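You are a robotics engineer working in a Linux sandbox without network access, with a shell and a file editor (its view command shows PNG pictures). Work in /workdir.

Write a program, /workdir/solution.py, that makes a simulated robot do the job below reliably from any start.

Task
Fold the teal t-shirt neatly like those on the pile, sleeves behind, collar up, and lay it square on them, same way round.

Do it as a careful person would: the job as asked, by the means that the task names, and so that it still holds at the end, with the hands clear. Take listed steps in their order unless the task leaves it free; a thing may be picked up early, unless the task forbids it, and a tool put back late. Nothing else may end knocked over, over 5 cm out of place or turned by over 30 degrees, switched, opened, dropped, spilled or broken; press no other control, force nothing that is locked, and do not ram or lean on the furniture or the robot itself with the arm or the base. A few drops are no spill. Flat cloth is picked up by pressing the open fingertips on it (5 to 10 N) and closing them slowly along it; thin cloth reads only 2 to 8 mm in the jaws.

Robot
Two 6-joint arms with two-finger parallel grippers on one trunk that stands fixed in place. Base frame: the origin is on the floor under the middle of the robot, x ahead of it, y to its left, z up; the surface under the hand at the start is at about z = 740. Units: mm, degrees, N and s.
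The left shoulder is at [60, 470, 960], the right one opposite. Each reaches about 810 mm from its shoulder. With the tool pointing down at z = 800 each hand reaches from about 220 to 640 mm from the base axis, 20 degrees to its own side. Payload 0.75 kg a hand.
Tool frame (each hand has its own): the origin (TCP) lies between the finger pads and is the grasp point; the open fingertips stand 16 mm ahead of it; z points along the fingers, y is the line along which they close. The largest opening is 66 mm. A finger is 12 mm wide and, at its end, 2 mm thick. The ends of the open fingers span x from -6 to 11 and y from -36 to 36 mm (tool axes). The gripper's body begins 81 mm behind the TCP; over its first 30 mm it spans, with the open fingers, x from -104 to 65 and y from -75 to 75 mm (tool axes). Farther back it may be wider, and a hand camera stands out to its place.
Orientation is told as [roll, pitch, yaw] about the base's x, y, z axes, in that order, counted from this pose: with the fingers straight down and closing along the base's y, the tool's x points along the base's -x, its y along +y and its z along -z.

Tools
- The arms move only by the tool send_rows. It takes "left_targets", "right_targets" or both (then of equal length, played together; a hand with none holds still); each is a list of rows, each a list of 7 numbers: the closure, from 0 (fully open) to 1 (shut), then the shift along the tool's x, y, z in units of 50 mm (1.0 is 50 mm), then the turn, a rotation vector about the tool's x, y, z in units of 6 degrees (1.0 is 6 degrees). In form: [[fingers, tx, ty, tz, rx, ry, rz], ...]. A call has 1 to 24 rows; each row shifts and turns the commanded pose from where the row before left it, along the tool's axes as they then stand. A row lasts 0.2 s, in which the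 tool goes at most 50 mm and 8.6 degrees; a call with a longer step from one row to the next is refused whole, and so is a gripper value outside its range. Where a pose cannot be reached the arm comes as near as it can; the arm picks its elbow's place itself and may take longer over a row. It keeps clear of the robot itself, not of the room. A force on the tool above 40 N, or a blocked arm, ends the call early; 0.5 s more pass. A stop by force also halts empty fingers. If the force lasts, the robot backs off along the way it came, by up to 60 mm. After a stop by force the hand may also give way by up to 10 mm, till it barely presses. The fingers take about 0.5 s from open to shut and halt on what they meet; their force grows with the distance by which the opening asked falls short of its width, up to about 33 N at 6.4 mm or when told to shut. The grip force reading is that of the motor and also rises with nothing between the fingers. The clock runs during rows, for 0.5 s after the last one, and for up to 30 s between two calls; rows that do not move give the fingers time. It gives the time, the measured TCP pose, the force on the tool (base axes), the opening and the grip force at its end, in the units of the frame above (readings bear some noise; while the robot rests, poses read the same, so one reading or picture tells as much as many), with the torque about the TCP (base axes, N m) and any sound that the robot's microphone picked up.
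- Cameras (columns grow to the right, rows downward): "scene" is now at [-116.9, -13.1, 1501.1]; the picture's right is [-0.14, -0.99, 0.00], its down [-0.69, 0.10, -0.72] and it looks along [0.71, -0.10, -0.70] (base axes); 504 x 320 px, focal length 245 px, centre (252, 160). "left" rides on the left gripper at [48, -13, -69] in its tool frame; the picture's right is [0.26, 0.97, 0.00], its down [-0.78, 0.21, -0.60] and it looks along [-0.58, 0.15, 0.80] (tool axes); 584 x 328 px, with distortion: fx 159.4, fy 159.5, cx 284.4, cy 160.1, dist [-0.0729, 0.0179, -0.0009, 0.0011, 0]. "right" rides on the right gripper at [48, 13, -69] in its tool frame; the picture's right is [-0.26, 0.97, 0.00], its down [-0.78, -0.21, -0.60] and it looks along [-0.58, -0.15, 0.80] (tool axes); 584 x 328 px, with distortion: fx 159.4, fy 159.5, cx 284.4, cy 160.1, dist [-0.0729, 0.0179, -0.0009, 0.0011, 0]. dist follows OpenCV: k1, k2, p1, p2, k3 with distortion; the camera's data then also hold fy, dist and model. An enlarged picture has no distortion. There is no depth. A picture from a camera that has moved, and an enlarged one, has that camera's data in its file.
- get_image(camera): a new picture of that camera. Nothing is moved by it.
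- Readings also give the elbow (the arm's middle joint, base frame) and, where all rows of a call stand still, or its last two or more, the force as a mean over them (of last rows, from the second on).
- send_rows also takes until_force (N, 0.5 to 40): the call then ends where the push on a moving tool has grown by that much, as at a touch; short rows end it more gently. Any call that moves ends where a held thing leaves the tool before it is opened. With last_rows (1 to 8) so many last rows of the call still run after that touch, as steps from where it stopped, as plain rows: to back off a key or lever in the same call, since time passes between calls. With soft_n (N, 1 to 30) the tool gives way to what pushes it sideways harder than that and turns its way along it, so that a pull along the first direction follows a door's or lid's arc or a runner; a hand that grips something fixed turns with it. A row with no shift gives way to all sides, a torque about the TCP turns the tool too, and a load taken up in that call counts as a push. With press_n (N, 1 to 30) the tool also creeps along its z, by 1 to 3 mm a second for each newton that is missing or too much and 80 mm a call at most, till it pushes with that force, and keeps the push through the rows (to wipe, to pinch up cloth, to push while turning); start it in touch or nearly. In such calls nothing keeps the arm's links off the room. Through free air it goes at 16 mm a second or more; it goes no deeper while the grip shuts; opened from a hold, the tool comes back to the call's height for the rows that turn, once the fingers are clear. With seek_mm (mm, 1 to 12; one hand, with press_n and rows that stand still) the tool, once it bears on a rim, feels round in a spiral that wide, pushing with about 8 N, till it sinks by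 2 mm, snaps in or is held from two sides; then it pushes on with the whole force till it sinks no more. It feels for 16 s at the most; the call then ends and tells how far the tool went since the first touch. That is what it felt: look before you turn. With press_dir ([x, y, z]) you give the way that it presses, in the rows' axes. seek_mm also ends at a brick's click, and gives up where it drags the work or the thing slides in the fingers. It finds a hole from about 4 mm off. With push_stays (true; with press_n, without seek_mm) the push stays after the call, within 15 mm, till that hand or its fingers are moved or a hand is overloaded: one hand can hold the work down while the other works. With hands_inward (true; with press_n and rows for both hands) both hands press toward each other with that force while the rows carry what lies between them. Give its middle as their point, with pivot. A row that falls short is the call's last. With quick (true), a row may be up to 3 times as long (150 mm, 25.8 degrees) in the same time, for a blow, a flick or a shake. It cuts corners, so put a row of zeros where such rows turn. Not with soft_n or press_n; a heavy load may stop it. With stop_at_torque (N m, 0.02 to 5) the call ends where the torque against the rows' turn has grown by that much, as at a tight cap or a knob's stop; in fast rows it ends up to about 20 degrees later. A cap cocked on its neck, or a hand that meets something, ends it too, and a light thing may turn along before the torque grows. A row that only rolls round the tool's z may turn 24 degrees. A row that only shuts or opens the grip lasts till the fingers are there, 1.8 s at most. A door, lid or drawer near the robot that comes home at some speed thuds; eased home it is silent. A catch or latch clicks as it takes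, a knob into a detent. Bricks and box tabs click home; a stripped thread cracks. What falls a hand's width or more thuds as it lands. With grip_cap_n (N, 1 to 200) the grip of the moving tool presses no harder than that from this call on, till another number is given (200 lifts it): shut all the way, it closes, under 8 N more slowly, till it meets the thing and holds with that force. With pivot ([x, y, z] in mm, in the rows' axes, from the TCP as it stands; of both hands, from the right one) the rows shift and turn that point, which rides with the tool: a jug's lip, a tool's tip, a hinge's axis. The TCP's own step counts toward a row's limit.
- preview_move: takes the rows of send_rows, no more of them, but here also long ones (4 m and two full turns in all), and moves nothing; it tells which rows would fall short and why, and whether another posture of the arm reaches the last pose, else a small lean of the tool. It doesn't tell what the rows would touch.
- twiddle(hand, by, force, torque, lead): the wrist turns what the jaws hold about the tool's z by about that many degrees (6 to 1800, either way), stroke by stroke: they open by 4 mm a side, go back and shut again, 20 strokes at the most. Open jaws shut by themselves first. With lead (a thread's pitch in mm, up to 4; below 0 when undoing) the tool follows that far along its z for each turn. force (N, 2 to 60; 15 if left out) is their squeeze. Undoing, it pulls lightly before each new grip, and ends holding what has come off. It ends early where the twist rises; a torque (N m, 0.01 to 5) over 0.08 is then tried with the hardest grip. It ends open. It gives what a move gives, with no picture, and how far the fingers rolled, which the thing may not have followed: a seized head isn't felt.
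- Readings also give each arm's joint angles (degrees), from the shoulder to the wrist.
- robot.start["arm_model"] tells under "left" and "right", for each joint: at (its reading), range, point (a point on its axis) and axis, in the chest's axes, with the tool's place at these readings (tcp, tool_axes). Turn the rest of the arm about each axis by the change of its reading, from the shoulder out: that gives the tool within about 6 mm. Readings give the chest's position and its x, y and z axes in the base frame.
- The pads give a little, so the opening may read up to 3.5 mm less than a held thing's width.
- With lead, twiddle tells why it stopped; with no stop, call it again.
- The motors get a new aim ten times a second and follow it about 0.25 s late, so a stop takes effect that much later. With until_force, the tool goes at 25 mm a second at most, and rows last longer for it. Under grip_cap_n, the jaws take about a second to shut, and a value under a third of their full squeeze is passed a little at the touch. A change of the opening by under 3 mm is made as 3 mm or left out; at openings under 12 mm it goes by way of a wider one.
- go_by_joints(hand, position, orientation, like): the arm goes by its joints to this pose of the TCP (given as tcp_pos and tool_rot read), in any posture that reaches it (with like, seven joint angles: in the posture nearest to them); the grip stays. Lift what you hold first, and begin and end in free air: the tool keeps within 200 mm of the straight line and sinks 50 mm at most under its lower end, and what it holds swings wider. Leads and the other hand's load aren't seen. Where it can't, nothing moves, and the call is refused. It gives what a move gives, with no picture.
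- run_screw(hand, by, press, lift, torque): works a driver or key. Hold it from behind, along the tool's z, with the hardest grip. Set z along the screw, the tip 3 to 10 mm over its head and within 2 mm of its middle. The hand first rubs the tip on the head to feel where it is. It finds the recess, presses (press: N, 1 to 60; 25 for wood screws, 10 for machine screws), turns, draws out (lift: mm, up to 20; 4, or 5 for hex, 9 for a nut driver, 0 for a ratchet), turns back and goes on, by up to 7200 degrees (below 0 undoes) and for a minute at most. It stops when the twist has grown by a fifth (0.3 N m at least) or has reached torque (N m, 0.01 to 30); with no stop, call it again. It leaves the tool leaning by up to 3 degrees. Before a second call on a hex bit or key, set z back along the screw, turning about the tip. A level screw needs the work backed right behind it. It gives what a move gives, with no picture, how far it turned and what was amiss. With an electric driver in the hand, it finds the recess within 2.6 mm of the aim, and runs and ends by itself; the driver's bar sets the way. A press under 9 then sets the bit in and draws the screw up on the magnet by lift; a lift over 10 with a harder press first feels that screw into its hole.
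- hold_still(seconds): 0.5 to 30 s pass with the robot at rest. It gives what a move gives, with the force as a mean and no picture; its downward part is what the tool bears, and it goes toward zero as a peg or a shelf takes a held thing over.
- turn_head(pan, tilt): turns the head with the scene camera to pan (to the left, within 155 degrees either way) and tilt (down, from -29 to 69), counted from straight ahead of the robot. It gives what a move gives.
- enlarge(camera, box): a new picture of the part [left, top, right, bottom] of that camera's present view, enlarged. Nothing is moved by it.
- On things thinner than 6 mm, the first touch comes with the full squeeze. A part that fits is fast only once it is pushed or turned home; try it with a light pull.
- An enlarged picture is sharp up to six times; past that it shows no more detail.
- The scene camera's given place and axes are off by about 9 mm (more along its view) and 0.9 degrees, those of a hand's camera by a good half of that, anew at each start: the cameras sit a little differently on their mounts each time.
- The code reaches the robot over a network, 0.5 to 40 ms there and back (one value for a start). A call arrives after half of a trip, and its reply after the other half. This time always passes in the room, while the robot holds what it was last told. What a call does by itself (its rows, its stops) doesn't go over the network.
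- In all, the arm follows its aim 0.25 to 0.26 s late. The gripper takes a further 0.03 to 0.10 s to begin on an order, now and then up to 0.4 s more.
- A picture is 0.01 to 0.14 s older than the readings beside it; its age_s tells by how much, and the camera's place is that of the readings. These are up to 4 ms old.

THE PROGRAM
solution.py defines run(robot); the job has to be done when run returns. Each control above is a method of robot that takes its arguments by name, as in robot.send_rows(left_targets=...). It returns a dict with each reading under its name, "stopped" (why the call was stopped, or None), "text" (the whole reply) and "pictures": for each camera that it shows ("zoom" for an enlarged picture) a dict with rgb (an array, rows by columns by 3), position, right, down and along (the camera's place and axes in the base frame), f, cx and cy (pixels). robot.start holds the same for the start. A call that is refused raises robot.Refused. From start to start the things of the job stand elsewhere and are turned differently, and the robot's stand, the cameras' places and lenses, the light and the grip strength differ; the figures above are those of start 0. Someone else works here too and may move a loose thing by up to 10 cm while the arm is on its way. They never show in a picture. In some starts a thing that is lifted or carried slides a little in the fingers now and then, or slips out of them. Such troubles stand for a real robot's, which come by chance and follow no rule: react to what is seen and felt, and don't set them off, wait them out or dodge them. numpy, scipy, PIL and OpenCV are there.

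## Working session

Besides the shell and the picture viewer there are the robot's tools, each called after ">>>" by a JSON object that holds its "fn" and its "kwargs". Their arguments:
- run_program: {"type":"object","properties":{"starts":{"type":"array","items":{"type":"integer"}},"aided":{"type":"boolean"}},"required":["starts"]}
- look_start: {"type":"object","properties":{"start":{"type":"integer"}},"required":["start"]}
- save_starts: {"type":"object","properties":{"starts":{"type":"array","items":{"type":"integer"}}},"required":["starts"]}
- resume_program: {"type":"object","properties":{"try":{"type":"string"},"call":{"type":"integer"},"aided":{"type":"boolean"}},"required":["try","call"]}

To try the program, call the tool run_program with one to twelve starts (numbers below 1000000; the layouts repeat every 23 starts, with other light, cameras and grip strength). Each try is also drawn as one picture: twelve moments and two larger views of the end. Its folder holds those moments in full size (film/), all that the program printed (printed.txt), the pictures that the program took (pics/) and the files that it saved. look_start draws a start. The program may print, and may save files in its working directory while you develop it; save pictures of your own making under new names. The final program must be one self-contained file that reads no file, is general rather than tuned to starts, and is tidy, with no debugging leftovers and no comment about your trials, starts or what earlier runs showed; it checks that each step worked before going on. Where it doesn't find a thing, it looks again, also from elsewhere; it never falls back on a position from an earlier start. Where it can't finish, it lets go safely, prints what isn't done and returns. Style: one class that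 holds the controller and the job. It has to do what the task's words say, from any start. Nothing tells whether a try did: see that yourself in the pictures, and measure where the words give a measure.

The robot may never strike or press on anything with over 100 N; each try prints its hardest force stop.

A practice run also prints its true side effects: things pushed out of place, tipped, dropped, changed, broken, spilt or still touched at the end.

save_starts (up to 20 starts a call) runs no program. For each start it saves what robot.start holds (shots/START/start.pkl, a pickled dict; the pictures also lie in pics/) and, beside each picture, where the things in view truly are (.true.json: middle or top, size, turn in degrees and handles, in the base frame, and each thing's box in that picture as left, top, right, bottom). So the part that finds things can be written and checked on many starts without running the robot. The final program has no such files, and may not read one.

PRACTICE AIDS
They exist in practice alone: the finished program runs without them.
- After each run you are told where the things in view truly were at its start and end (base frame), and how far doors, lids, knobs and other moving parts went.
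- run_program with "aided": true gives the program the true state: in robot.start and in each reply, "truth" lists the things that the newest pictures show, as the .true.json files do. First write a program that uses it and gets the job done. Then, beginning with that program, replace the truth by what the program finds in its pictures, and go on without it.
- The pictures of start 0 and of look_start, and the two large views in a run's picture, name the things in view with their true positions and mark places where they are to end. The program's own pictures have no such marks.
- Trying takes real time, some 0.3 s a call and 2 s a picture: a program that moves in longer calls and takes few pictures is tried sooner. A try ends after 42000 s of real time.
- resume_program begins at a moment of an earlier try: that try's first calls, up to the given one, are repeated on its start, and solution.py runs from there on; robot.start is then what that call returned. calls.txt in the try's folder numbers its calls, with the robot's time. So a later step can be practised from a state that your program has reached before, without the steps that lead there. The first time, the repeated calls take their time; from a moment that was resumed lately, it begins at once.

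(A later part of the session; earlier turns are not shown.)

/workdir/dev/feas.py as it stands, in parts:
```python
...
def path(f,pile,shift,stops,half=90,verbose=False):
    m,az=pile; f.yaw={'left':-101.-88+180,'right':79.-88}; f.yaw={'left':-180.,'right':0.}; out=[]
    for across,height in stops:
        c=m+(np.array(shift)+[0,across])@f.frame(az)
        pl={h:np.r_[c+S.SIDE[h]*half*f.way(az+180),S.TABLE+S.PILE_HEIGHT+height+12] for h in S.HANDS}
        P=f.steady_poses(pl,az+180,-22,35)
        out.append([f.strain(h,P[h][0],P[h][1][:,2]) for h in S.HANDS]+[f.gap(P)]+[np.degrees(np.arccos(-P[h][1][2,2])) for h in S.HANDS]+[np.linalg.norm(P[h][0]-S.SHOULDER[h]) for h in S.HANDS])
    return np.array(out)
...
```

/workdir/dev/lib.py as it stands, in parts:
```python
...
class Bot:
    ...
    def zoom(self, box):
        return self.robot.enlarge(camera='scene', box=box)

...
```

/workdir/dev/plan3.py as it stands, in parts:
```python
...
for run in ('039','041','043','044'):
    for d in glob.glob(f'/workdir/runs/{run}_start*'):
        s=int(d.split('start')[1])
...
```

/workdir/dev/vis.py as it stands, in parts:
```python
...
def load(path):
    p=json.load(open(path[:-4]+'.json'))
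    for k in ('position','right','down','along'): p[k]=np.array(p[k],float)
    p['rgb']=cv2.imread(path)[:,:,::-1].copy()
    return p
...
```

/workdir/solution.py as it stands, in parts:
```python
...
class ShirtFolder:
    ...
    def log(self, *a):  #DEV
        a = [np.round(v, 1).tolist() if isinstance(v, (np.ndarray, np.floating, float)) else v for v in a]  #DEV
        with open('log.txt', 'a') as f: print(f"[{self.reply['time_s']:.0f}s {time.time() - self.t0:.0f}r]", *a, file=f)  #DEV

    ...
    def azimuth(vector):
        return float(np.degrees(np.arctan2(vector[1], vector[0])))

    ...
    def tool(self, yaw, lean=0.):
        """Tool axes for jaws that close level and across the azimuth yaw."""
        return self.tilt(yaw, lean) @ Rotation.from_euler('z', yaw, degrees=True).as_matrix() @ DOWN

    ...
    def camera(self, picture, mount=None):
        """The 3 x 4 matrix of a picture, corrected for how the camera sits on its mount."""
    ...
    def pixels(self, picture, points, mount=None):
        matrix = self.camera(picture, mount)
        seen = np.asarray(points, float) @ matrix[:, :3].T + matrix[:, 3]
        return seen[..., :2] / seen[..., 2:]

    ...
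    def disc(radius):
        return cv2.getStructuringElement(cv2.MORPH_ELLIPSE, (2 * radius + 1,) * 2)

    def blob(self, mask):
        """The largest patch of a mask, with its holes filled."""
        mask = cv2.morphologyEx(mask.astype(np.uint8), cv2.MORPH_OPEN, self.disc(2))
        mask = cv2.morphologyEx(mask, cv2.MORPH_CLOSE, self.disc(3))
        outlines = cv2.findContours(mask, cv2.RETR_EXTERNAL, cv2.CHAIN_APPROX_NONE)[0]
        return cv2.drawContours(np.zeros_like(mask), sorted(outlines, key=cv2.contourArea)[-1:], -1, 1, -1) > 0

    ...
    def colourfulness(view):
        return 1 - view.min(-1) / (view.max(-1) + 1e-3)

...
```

```bash
cd /workdir && cat dev/cal32b.py | head -40; head -20 runs/046_start194/calls.txt; cat runs/046_start194/pics/008_zoom.json; python3 - <<'E'
import cv2,glob,numpy as np
rows=[]
for d in ('046_start194','046_start204','046_start199','041_start52','045_start146'):
    fs=sorted(glob.glob(f'runs/{d}/pics/*zoom.png'))[:6]
    rows.append(np.hstack([cv2.resize(cv2.imread(f),(320,240)) for f in fs]))
cv2.imwrite('pics/a.png',np.vstack(rows)); print([cv2.imread(f).shape for f in fs])
E
```

```text
from cal32 import *
def ground(f,pic,px,z,mount):
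    M=f.camera(pic,mount); H=np.c_[M[:,0],M[:,1],M[:,2]*z+M[:,3]]; q=np.linalg.solve(H,[*px,1]); return q[:2]/q[2]
def tr(l): return [ast.literal_eval(m) for m in re.findall(r"\{[^}]*\}",l)]
marks={}
for s in (0,1,3,4,5,6,8,9,10,13,15,16):
    data,white=pickle.load(open(f'/workdir/runs/032_start{s}/sights.pkl','rb')); f=folder(np.zeros(6),white)
    run='030' if s==9 else '031'
    d=f'/workdir/runs/{run}_start{s}'; L=open(d+'/log.txt').read().split('\n')
    obs=[]
    for j,l in enumerate(L):
        if '] look' in l and tr(l) and tr(l)[0].get('lies_open',0)>.9 and '] fit' in L[j+2]:
            pic,mount,_,T,z=pickle.load(open(f"{d}/look{int(l.split()[3]):02d}.pkl",'rb'))
            p=np.array(ast.literal_eval(re.search(r'fit (\[.*?\])',L[j+2])[1])); A=f.way(p[2])
            if float(L[j+2].split('mean')[1].split()[0])>5: continue
            oc=np.array(T['own_corners'])[:,:2]
            obs=[(pic,f.pixels(pic,[*(p[:2]+131*A),744],mount),744,np.array(T['neck'][:2])),(pic,f.pixels(pic,[*(p[:2]+p[3]*A),744],mount),744,oc[:2].mean(0))]
    l=[l for l in L if '] pile' in l][0]; mount=np.array(ast.literal_eval(re.search(r'mount (\[.*?\])',[l for l in L if '] mount' in l][0])[1]))
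    pile=np.array(ast.literal_eval(re.search(r'pile (\[.*?\])',l)[1])); T=[t for t in __import__('json').load(open(f'/workdir/shots/{s}/pics/000_scene.true.json'))['things'] if 'red' in t['name']] if os.path.exists(f'/workdir/shots/{s}') else []
    pic=data[0]['picture']
    if T: obs.append((pic,f.pixels(pic,[*pile,773],mount),773,np.array(T[0]['centre'][:2])))
    for d_ in data:
        d_['e'],d_['seen'],d_['sc']=detect(f,d_['picture'],d_['place'],d_['axes'])
    marks[s]=(f,data,obs,mount)
def fitm(f,ds,zc,sig=3):
    def mis(m):
        return np.concatenate([(f.pixels(d['picture'],d['place']-[0,0,zc*(d['touch'][0][2]-741.3)],m)-d['seen'])/d['sc']/sig for d in ds]+[m[:3]/.7,m[3:]/6])
    return least_squares(mis,np.zeros(6),loss='soft_l1').x
V={'old':None,'none':0,'B':(lambda d:d['kind']=='B',0),'Bz':(lambda d:d['kind']=='B',1),'Afar':(lambda d:d['kind']=='A' and d['place'][0]>480,0),'Afarz':(lambda d:d['kind']=='A' and d['place'][0]>480,1),
 'Afar+Bz':(lambda d:d['kind']=='B' or d['place'][0]>480,1)}
for name,v in V.items():
    E=[]
    for s,(f,data,obs,old) in marks.items():
        m=old if v is None else np.zeros(6) if v==0 else fitm(f,[d for d in data if d['seen'] is not None and v[0](d)],v[1])
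        e=[ground(f,pic,px,z,m)-t for pic,px,z,t in obs]
        if len(e)==3: E.append(np.concatenate(e))
        if '-v' in sys.argv: print('  ',s,np.round(np.concatenate(e)).astype(int))
    E=np.array(E); print(name.ljust(8),'mean',E.mean(0).round(1),'sd',E.std(0).round(1),len(E))
print()
for cx,cz in ((11,0),(8,0),(6,0)):
1 3.2 s send_rows
2 3.9 s go_by_joints
3 4.7 s go_by_joints
4 6.2 s turn_head
5 6.2 s get_image
6 8.8 s send_rows
7 8.8 s enlarge
8 8.9 s enlarge
9 10.1 s send_rows
10 10.1 s enlarge
11 10.2 s enlarge
12 11.7 s send_rows
13 11.8 s enlarge
14 11.8 s enlarge
15 15.4 s send_rows
16 16.1 s go_by_joints
17 16.9 s go_by_joints
18 16.9 s get_image
19 17.1 s enlarge
20 17.3 s get_image
{"position": [-121.9, 0.1, 1492.2], "right": [0.0015, -1.0, 0.0], "down": [-0.7671, -0.0011, -0.6416], "along": [0.6416, 0.001, -0.7671], "f": 2488.4, "cx": 1324.5, "cy": 306.5, "age_s": 0.053}[(320, 504, 3), (320, 504, 3), (320, 504, 3), (320, 504, 3), (320, 504, 3), (320, 504, 3)]
```

View /workdir/pics/a.png

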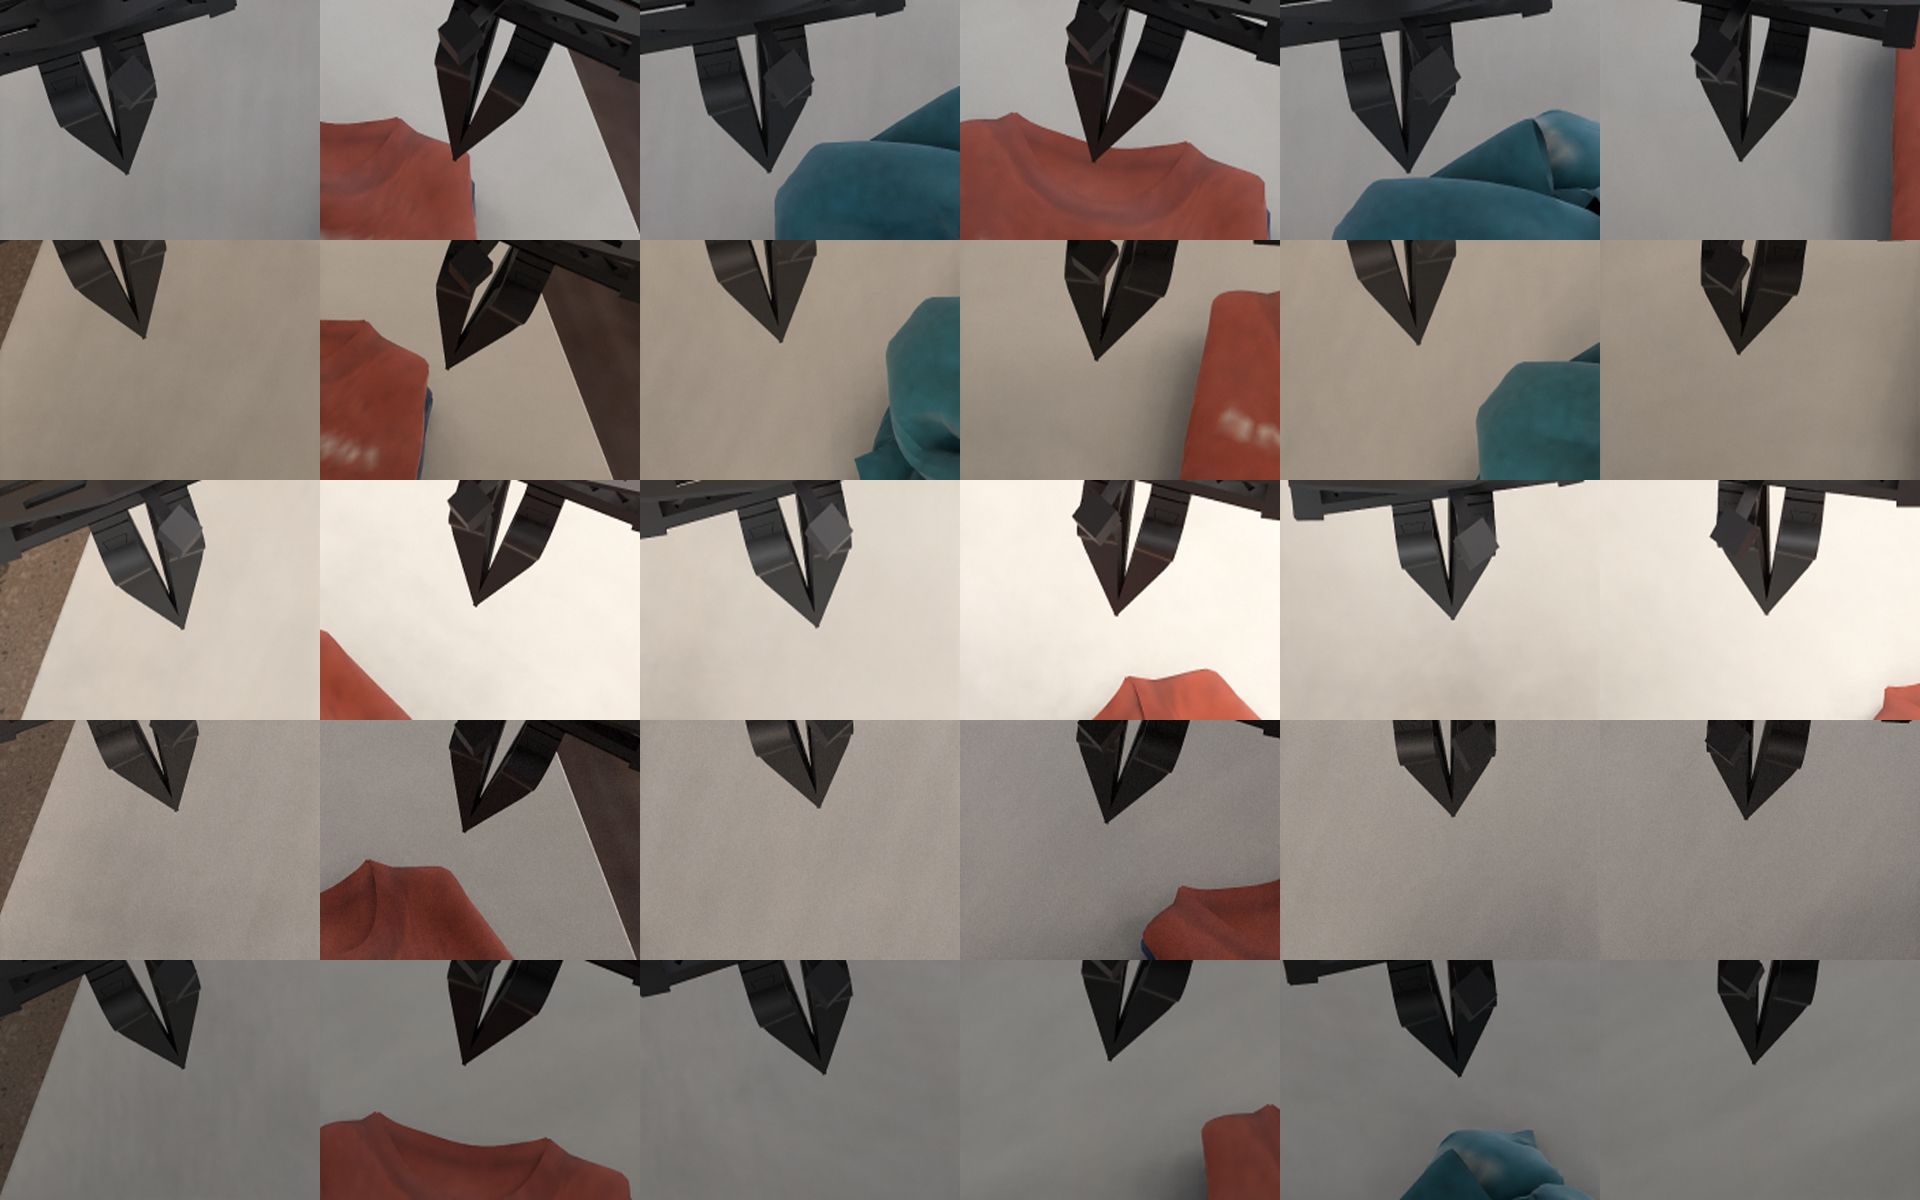

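```bash
cd /workdir && cat > dev/tipdet.py <<'E'
import sys;sys.path.insert(0,'/workdir')
import solution as S, cv2, glob, json, re, ast, numpy as np
f=S.ShirtFolder.__new__(S.ShirtFolder); f.mount=np.zeros(6)
def ground(pic,px,z):
    M=f.camera(pic); H=np.c_[M[:,0],M[:,1],M[:,2]*z+M[:,3]]; q=np.linalg.solve(H,[*px,1]); return q[:2]/q[2]
def geo(pic):
    c=np.append(ground(pic,(252,153),830),830); axes=f.tool(f.azimuth(c-pic['position']),3)
    e,b,a=f.pixels(pic,[c,c+axes[:,1],c+axes[:,2]]); return e,np.linalg.norm(b-e),(a-e)/np.linalg.norm(a-e)
def old(pic,white):
    e,scale,u=geo(pic); image=cv2.GaussianBlur(pic['rgb'],(0,0),1)/white
    dark=(image[...,1]<.68*np.percentile(image[...,1],75))&(f.colourfulness(image)<.25)
    finger=np.argwhere(f.blob(dark))[:,::-1]; finger=finger[np.linalg.norm(finger-e,axis=1)<64*scale]
    if len(finger)<200: return None
    lead=finger@u; return finger[lead>lead.max()-3].mean(0)
def new(pic,white):
    e,scale,u=geo(pic); image=cv2.GaussianBlur(pic['rgb'],(0,0),1)/white
    image/=np.percentile(image[...,1],75)
    hand=f.blob((image[...,1]<.68)&(np.ptp(image,axis=-1)<CH))
    near=cv2.circle(np.zeros(hand.shape,np.uint8),np.round(e).astype(int),int(50*scale),1,-1)>0
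    tip=np.argwhere(f.blob(near&(cv2.morphologyEx(hand.astype(np.uint8),cv2.MORPH_TOPHAT,f.disc(int(12*scale)))>0)))[:,::-1]
    if len(tip)<40*scale**2: return None,hand,0
    lead=tip@u; return tip[lead>lead.max()-3].mean(0),hand,len(tip)/scale**2
CH=float(sys.argv[1]); ims=[]; n=0; A=[]; D=[]
for run in ('039','041','043','044','045','046'):
    for d in sorted(glob.glob(f'/workdir/runs/{run}_start*')):
        l=open(d+'/log.txt').readline(); white=np.array(ast.literal_eval(l[l.rindex('['):]))
        for k,fn in enumerate(sorted(glob.glob(d+'/pics/*zoom.png'))[:6]):
            pic=json.load(open(fn[:-3]+'json')); pic['rgb']=cv2.imread(fn)[...,::-1].copy()
            o=old(pic,white); w,hand,area=new(pic,white); n+=1; A.append(area)
            if o is None or w is None or np.linalg.norm(o-w)>3:
                im=cv2.convertScaleAbs(pic['rgb'][...,::-1].copy(),alpha=200/white[1]); cv2.drawContours(im,cv2.findContours(hand.astype(np.uint8),0,1)[0],-1,(0,255,255),1)
                if o is not None: cv2.circle(im,o.astype(int),7,(255,0,255),2)
                if w is not None: cv2.circle(im,w.astype(int),9,(0,255,0),2)
                cv2.putText(im,f'{d.split("start")[1]}/{k} {area:.0f}',(5,310),0,1,(255,255,255),2); ims.append(cv2.resize(im,(272,173)))
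            else: D.append(w-o)
print(n,len(ims),np.percentile(A,[0,1,5,50,95,99,100]).round(),np.mean(D,0))
ims=ims[:49]; ims+=[ims[0]*0]*(-len(ims)%7); cv2.imwrite('/workdir/pics/a.png',np.vstack([np.hstack(ims[i:i+7]) for i in range(0,len(ims),7)]))
E
time python3 dev/tipdet.py .17
```

```text
432 64 [   0.    0.    0.  611. 1157. 1283. 1868.] [-0.00174689 -0.0008411 ]
real	0m26.339s
user	0m25.566s
sys	0m1.426s
```

View /workdir/pics/a.png

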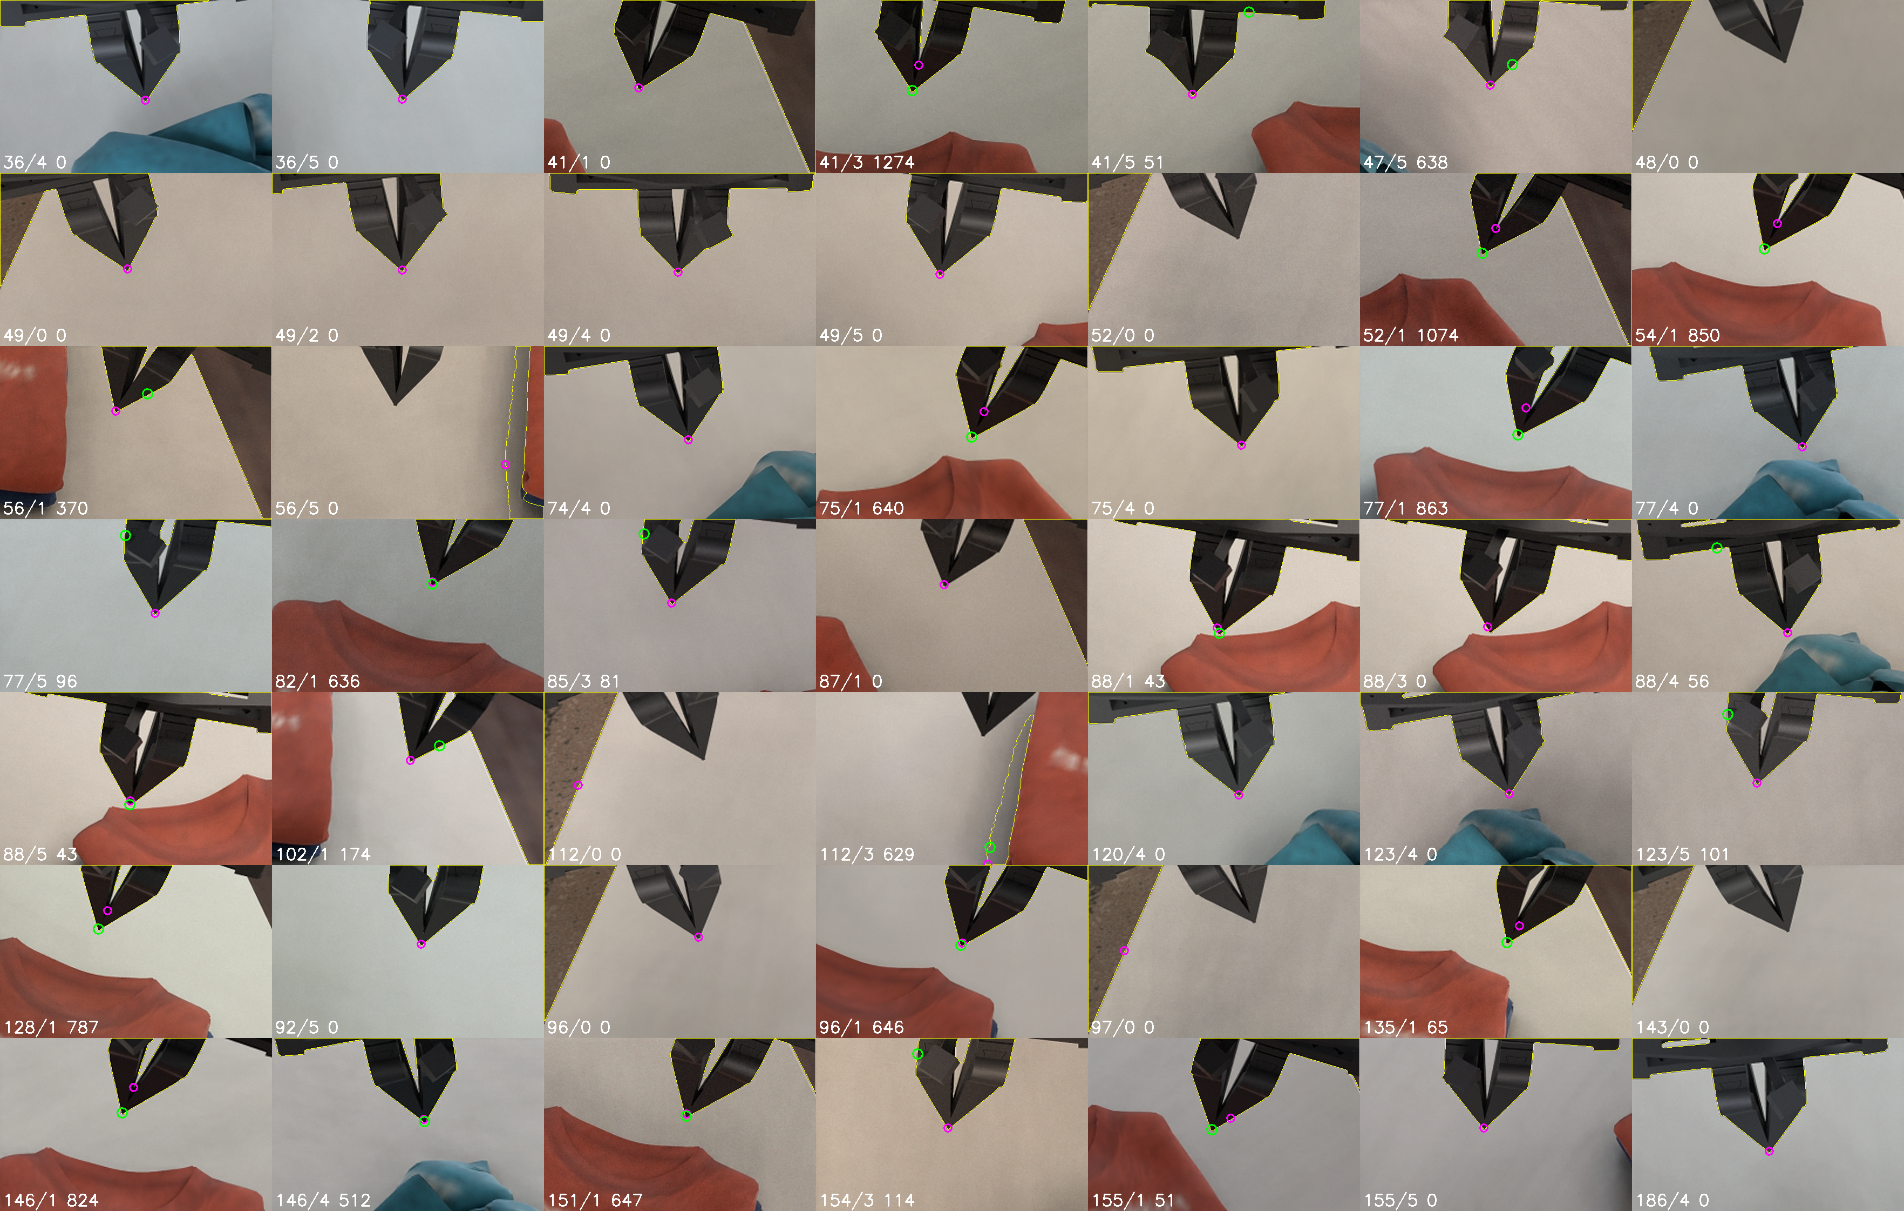

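```bash
cd /workdir && python3 - <<'E'
s=open('dev/tipdet.py').read()
a=s.index("    hand=f.blob((image"); b=s.index("CH=float")
s=s[:a]+'''    near=cv2.circle(np.zeros(image.shape[:2],np.uint8),np.round(e).astype(int),int(60*scale),1,-1)>0
    hand=f.blob(near&(image[...,1]<.58)&(np.ptp(image,axis=-1)<CH))
    tip=np.argwhere(hand)[:,::-1]
    if len(tip)<200: return None,hand,0
    lead=tip@u; seen=tip[lead>lead.max()-3].mean(0)
    return (seen if np.linalg.norm(seen-e)<48*scale else None),hand,len(tip)/scale**2
'''+s[b:]
open('dev/tipdet.py','w').write(s)
E
python3 dev/tipdet.py .14
```

```text
432 33 [ 532.  753. 1033. 1748. 3078. 3406. 3552.] [-0.02387053 -0.49208358]
```

View /workdir/pics/a.png

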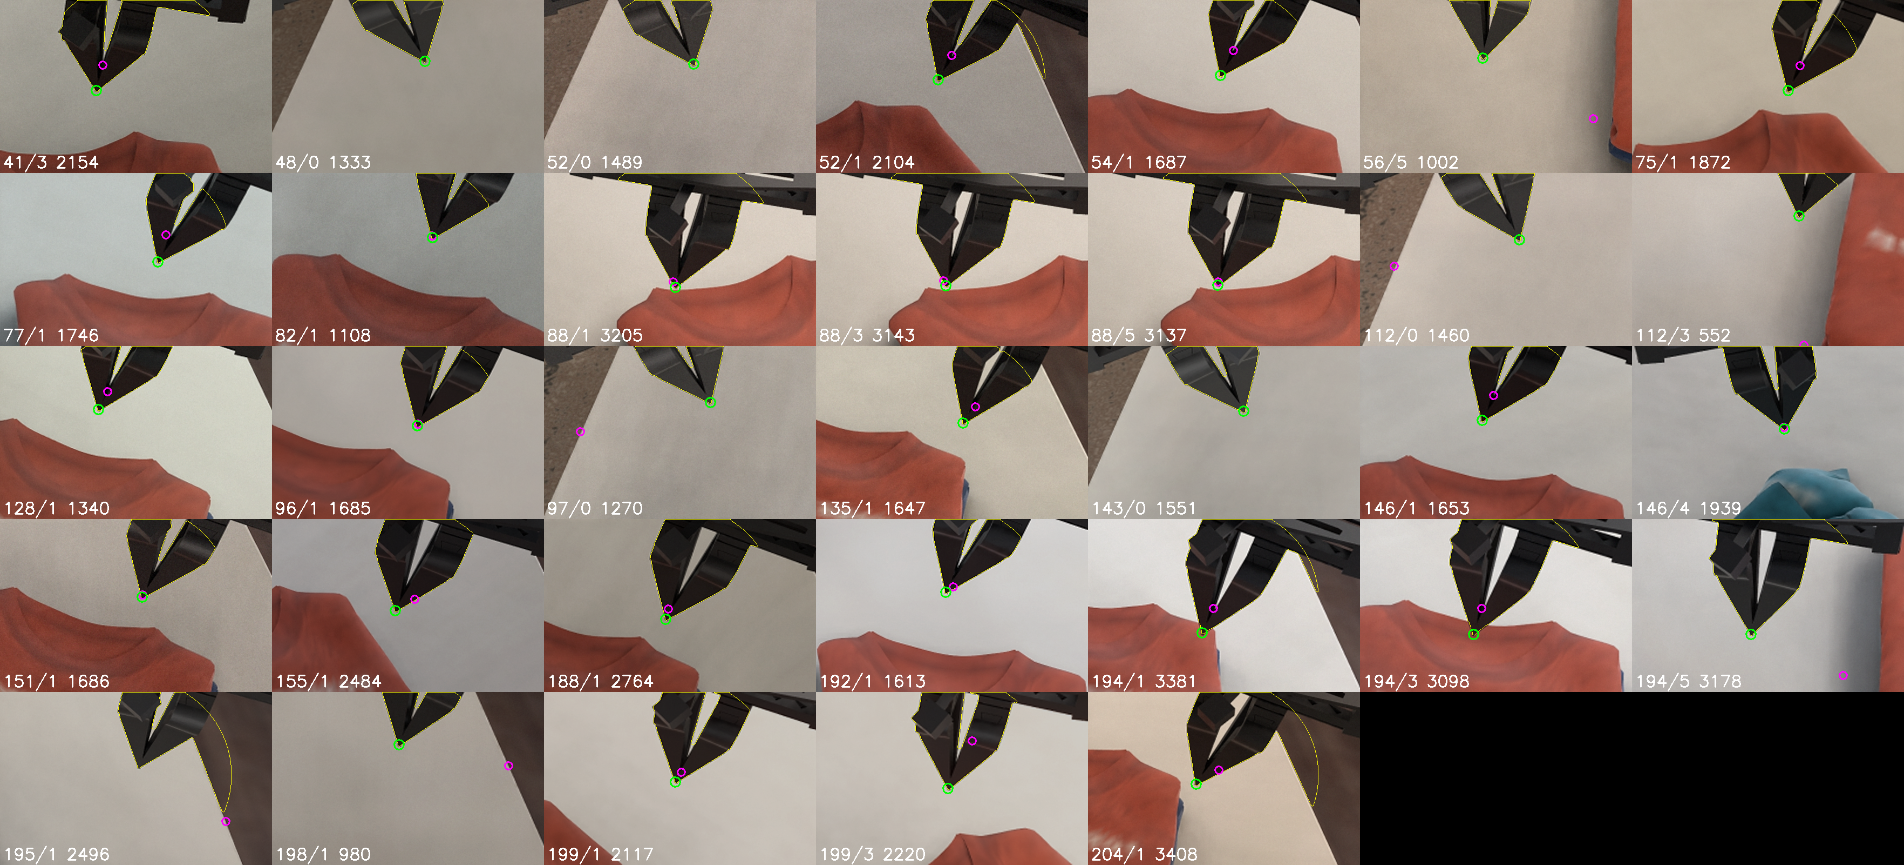

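```bash
cd /workdir && wc -l dev/src/*.py && cat dev/src/a_head.py dev/src/b_move.py
```

```text
  144 dev/src/a_head.py
   71 dev/src/b_move.py
  144 dev/src/c_see.py
  163 dev/src/d_pile.py
  125 dev/src/e_shirt.py
  144 dev/src/f_hold.py
  269 dev/src/g_job.py
 1060 total
"""Folds the teal t-shirt and lays it on the pile of folded shirts.

Lengths are in mm and angles in degrees, in the base frame. A hand's place is that of its
fingertips. Left and right of the shirt are as seen with its front up and its collar far.
"""
import itertools
import re
from contextlib import suppress
from types import SimpleNamespace
import time  #DEV

import cv2
import numpy as np
from scipy.ndimage import map_coordinates
from scipy.optimize import least_squares
from scipy.spatial import KDTree
from scipy.spatial.transform import Rotation

HANDS = ('left', 'right')
SIDE = {'left': 1., 'right': -1.}
SHOULDER = {'left': np.array([60., 470., 960.]), 'right': np.array([60., -470., 960.])}
PARK = {'left': np.array([300., 640., 1034.]), 'right': np.array([300., -640., 1034.])}
DOWN = np.diag([-1., 1., -1.])      # tool axes with the fingers straight down
TIP = 16.                           # from the TCP to the fingertips
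WRIST = 216.                        # from the wrist to the fingertips
ARM = 606.                          # from the shoulder to the wrist, stretched out
JAWS = 66.
GRIPPER = np.array(list(itertools.product((-104., 65.), (-75., 75.), (-97., -130.))))    # its body, from the fingertips
TABLE = 740.
NEAREST = 232.                      # fingertips stay this far ahead, clear of the robot's deck
HEAD_POSES = ((0., 50.), (-25., 55.), (25., 55.), (0., 62.))
MAP_ORIGIN = np.array([140., -620.])    # views from above: row = x, column = y, 1 mm a pixel
MAP_SHAPE = (760, 1240)
PILE_HEIGHT = 42.
PILE_SIZE = np.array([229., 189.])
PILE_GYRATION = 105.
TURN_WEIGHT = 1.6                   # a degree of the pile's turn counts as a shift by this much
STAND_OFF = 38.                     # from where a pushing hand comes down to where it meets the pile
PACKET_LEVEL = TABLE + PILE_HEIGHT + 18     # where the folded shirt is widest when it lies on the pile
PARALLAX = 12.                      # its lowest layers seem to reach this much nearer than they do
SPREAD = 8.                         # its held edge falls this much farther out when it is let go
BODY = 156.                         # half the width of the shirt's body
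FOLD = 90.                          # from the shirt's centre line to each side fold
HEM = -293.                         # along the shirt, from the middle of its print
CREASE = -73.                       # where the hands lift the shirt to halve it
HALVED = -86.                       # where the rounded edge of that fold then lies
COLLAR = 133.
SHOULDER_LINE = ((0, 40, 52, 132, 160), (COLLAR - 13, COLLAR - 8, COLLAR, COLLAR - 33, COLLAR - 42))
# The hands' way over the pile: how far left of its middle and how high. Going right, the hanging shirt is drawn
# over the pile's edge, which smooths it and tucks its right side under; coming back lays its front on top.
LAY = (((215, 205), (120, 140)), ((20, 145),), ((-113, 190), (-113, 140)), ((-60, 124), (15, 56), (32, 42), (76, 22)))
LIFT = ((45, 150), (75, 300))
STEPS = 30                          # looks and moves for one fold, at most
ATTEMPTS = 3


def run(robot):
    ShirtFolder(robot).run()


class ShirtFolder:
    def __init__(self, robot):
        self.robot = robot
        self.reply = robot.start
        self.aim = {h: self.measured(h) for h in HANDS}
        self.opening = {h: JAWS for h in HANDS}
        self.yaw = {}                   # of each holding hand, from the line between the hands
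        self.misses = 0
        self.ends = []                  # where the shirt was last let go, the newer tip first
        self.kinds = []                 # of the holds by which it has been laid out
        self.head = None
        self.overview = None
        self.mount = np.zeros(6)
        self.white = np.ones(3)
        self.table = np.ones(MAP_SHAPE, bool)
        self.near = NEAREST
        self.pile = None                # its middle and the azimuth of its collar
        self.home = None                # the same before it was first pushed
        self.t0 = time.time(); self.truth = []; self.shots = 0  #DEV

    def log(self, *a):  #DEV
        a = [np.round(v, 1).tolist() if isinstance(v, (np.ndarray, np.floating, float)) else v for v in a]  #DEV
        with open('log.txt', 'a') as f: print(f"[{self.reply['time_s']:.0f}s {time.time() - self.t0:.0f}r]", *a, file=f)  #DEV

    def say(self, tag):  #DEV
        self.log(tag, *[f"| {h[0]} {np.round(self.measured(h)[0]).astype(int).tolist()} err {np.round(self.measured(h)[0] - self.aim[h][0]).astype(int).tolist()} F {np.round(self.reply[h + '_contact_force']).astype(int).tolist()} w {self.reply[h + '_grip_width']} g {self.reply[h + '_gripper_force']:.0f}" for h in HANDS])  #DEV

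    def peek(self, tag):  #DEV
        if 'truth' in self.robot.start:  #DEV
            seen = {t['name']: t for c in ('scene', 'right') for t in self.robot.get_image(camera=c).get('truth', []) if 't-shirt' in t['name']}  #DEV
            self.log('peek', tag, {n.replace('folded ', '')[:4]: {k: np.array(v).tolist() for k, v in t.items() if k in ('centre', 'yaw', 'corners', 'size')} for n, t in seen.items()})  #DEV

    def true(self, name):  #DEV
        return next(({k: np.array(v).tolist() for k, v in t.items() if k in ('centre', 'yaw', 'own_corners', 'neck', 'lies_open', 'top_z', 'corners')} for t in self.truth if name in t['name']), None)  #DEV

    # ---------------------------------------------------------------- geometry

    @staticmethod
    def way(azimuth):
        return np.array([np.cos(np.radians(azimuth)), np.sin(np.radians(azimuth))])

    @staticmethod
    def azimuth(vector):
        return float(np.degrees(np.arctan2(vector[1], vector[0])))

    @staticmethod
    def wrap(angle, period=360.):
        return (angle + period / 2) % period - period / 2

    def frame(self, azimuth):
        """Rows: the given direction and the one to its left."""
        return np.array([self.way(azimuth), self.way(azimuth + 90)])

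    def tilt(self, toward, angle):
        """The turn that makes fingers which point down point toward an azimuth."""
        return Rotation.from_rotvec(np.array([*self.way(toward - 90), 0]) * np.radians(angle)).as_matrix()

    def tool(self, yaw, lean=0.):
        """Tool axes for jaws that close level and across the azimuth yaw."""
        return self.tilt(yaw, lean) @ Rotation.from_euler('z', yaw, degrees=True).as_matrix() @ DOWN

    @staticmethod
    def strain(hand, place, fingers):
        """How far the arm is past its limits with the fingers pointing these ways; below 0 it is at ease."""
        wrist = place - WRIST * fingers - SHOULDER[hand]
        level, length = np.linalg.norm(wrist[..., :2], axis=-1), np.linalg.norm(wrist, axis=-1)
        rise, elbow = np.degrees([np.arctan2(wrist[..., 2], level), np.arccos(np.minimum(1, length / ARM))])
        dip = np.degrees(np.arctan2(-fingers[..., 2], (fingers[..., :2] * wrist[..., :2]).sum(-1) / level))
        bend = dip + rise - elbow
        return np.max([length - ARM + 18, 4 * (12.5 - rise - elbow), 2 * (14 - bend), 2 * (bend - 120)], 0)

    def gap(self, poses):
        """The room between the two grippers' bodies."""
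        left, right = (place + GRIPPER @ axes.T for place, axes in (poses[h] for h in HANDS))
        ways = self.way(np.arange(0, 360, 5))
        return ((left[:, :2] @ ways).min(0) - (right[:, :2] @ ways).max(0)).max()

    def pose(self, hand, place, axes):
        """The asked pose, with the tool tilted from or toward the shoulder as far as the arm needs."""
        place, angles = np.array(place, float), np.arange(-45, 88)
        tilts = self.tilt(self.azimuth(place - SHOULDER[hand]), angles[:, None]) @ axes
        strain = np.maximum(self.strain(hand, place, tilts[..., 2]), 1000 * (tilts[:, 2, 2] + .05))
        return place, tilts[np.argmin(100 * strain.clip(0) + np.abs(angles))]

    # ---------------------------------------------------------------- moving

    def measured(self, hand):
        axes = Rotation.from_euler('xyz', self.reply[hand + '_tool_rot'], degrees=True).as_matrix() @ DOWN
        return np.array(self.reply[hand + '_tcp_pos']) + TIP * axes[:, 2], axes

    def move(self, *legs, step=48., rows=1, opening=None, gently=False, **options):
        """Goes through the legs, each a dict of hand: pose. False if the robot stopped early or fell well short."""
        hands = [h for h in HANDS if any(h in leg for leg in legs)]
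        at = {h: (self.aim[h][0] - TIP * self.aim[h][1][:, 2], self.aim[h][1]) for h in hands}
        table = {h: [] for h in hands}
        for leg in legs:
            self.aim.update(leg)
            shift = {h: self.aim[h][0] - TIP * self.aim[h][1][:, 2] - at[h][0] for h in hands}
            turn = {h: Rotation.from_matrix(at[h][1].T @ self.aim[h][1]).as_rotvec() for h in hands}
            count = int(np.ceil(max(rows, *(np.linalg.norm(v) / step for v in shift.values()),
                                    *(np.degrees(np.linalg.norm(v)) / 8.4 / max(1, step / 50) for v in turn.values()))))
            for h, _ in itertools.product(hands, range(count)):
                place, axes = at[h]
                table[h].append(np.r_[axes.T @ shift[h] / 50, np.degrees(turn[h]) / 6] / count)
                at[h] = place + shift[h] / count, axes @ Rotation.from_rotvec(turn[h] / count).as_matrix()
        for h in hands:
            before, self.opening[h] = self.opening[h], self.opening[h] if opening is None else opening
            openings = np.linspace(before if gently else self.opening[h], self.opening[h], len(table[h]) + 1)[1:]
            table[h] = np.c_[1 - openings / JAWS, table[h]].tolist()
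        shortfalls = []
        for first in range(0, len(table[hands[0]]), 24):
            self.reply = self.robot.send_rows(**{h + '_targets': table[h][first:first + 24] for h in hands}, **options)
            shortfalls += map(float, re.findall(r'short by ([\d.]+) mm', self.reply['text']))
            if self.reply['stopped'] or 'out of reach' in self.reply['text']: self.log('STOP', (self.reply['stopped'] or '')[:110], [l[:150] for l in self.reply['text'].split('\n') if 'out of reach' in l])  #DEV
            failed = self.reply['stopped'] or max(shortfalls, default=0) > 12
            if failed:
                break
        if failed or shortfalls:
            self.aim.update({h: self.measured(h) for h in hands})
        return not failed

    def shifted(self, hands, by):
        return {h: (self.aim[h][0] + by, self.aim[h][1]) for h in hands}

    def park(self, hands=HANDS):
        """Lifts the hands and takes them out of the camera's way."""
        raised = {h: self.pose(h, np.maximum(self.aim[h][0], [-np.inf, -np.inf, TABLE + 150]), self.aim[h][1]) for h in hands}
        self.move(raised, {h: (PARK[h], DOWN) for h in hands})
        for h in hands:
            for _ in range(3):
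                try:
                    self.reply = self.robot.go_by_joints(hand=h, position=(PARK[h] + [0, 0, TIP]).tolist(), orientation=[0, 0, 0])
                    self.aim[h] = PARK[h], DOWN
                    break
                except self.robot.Refused:
                    self.move(self.shifted([h], (PARK[h] - self.aim[h][0]) / 3), {h: (PARK[h], DOWN)})

    def touch_down(self, goals, opening, force):
        """Sets the fingertips down at the goals, hand: (place, axes), and presses."""
        poses = {h: self.pose(h, *goal) for h, goal in goals.items()}
        self.move({h: self.pose(h, place + [0, 0, 130], axes) for h, (place, axes) in poses.items()},
                  {h: (place + [0, 0, 40], axes) for h, (place, axes) in poses.items()}, opening=opening)
        lag = {h: np.clip(self.aim[h][0] - self.measured(h)[0], -12, 12) * [1, 1, 0] for h in goals}
        self.move({h: (place + lag[h] + [0, 0, 7 + 14 * np.linalg.norm(axes[:2, 2])], axes) for h, (place, axes) in poses.items()}, rows=3)
        self.say('near')  #DEV
        for _ in range(6):
            heights = {h: self.measured(h)[0][2] for h in goals}
            self.move(self.shifted(goals, [0, 0, -2.5]), rows=3, press_n=force)
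            for h in goals:
                place, axes = self.aim[h]
                self.aim[h] = place + axes[:, 2] * (self.measured(h)[0][2] - 2 - place[2]) / axes[2, 2], axes
            if all(heights[h] - self.measured(h)[0][2] < 4 for h in goals):
                break
        self.say('pressed')  #DEV
```

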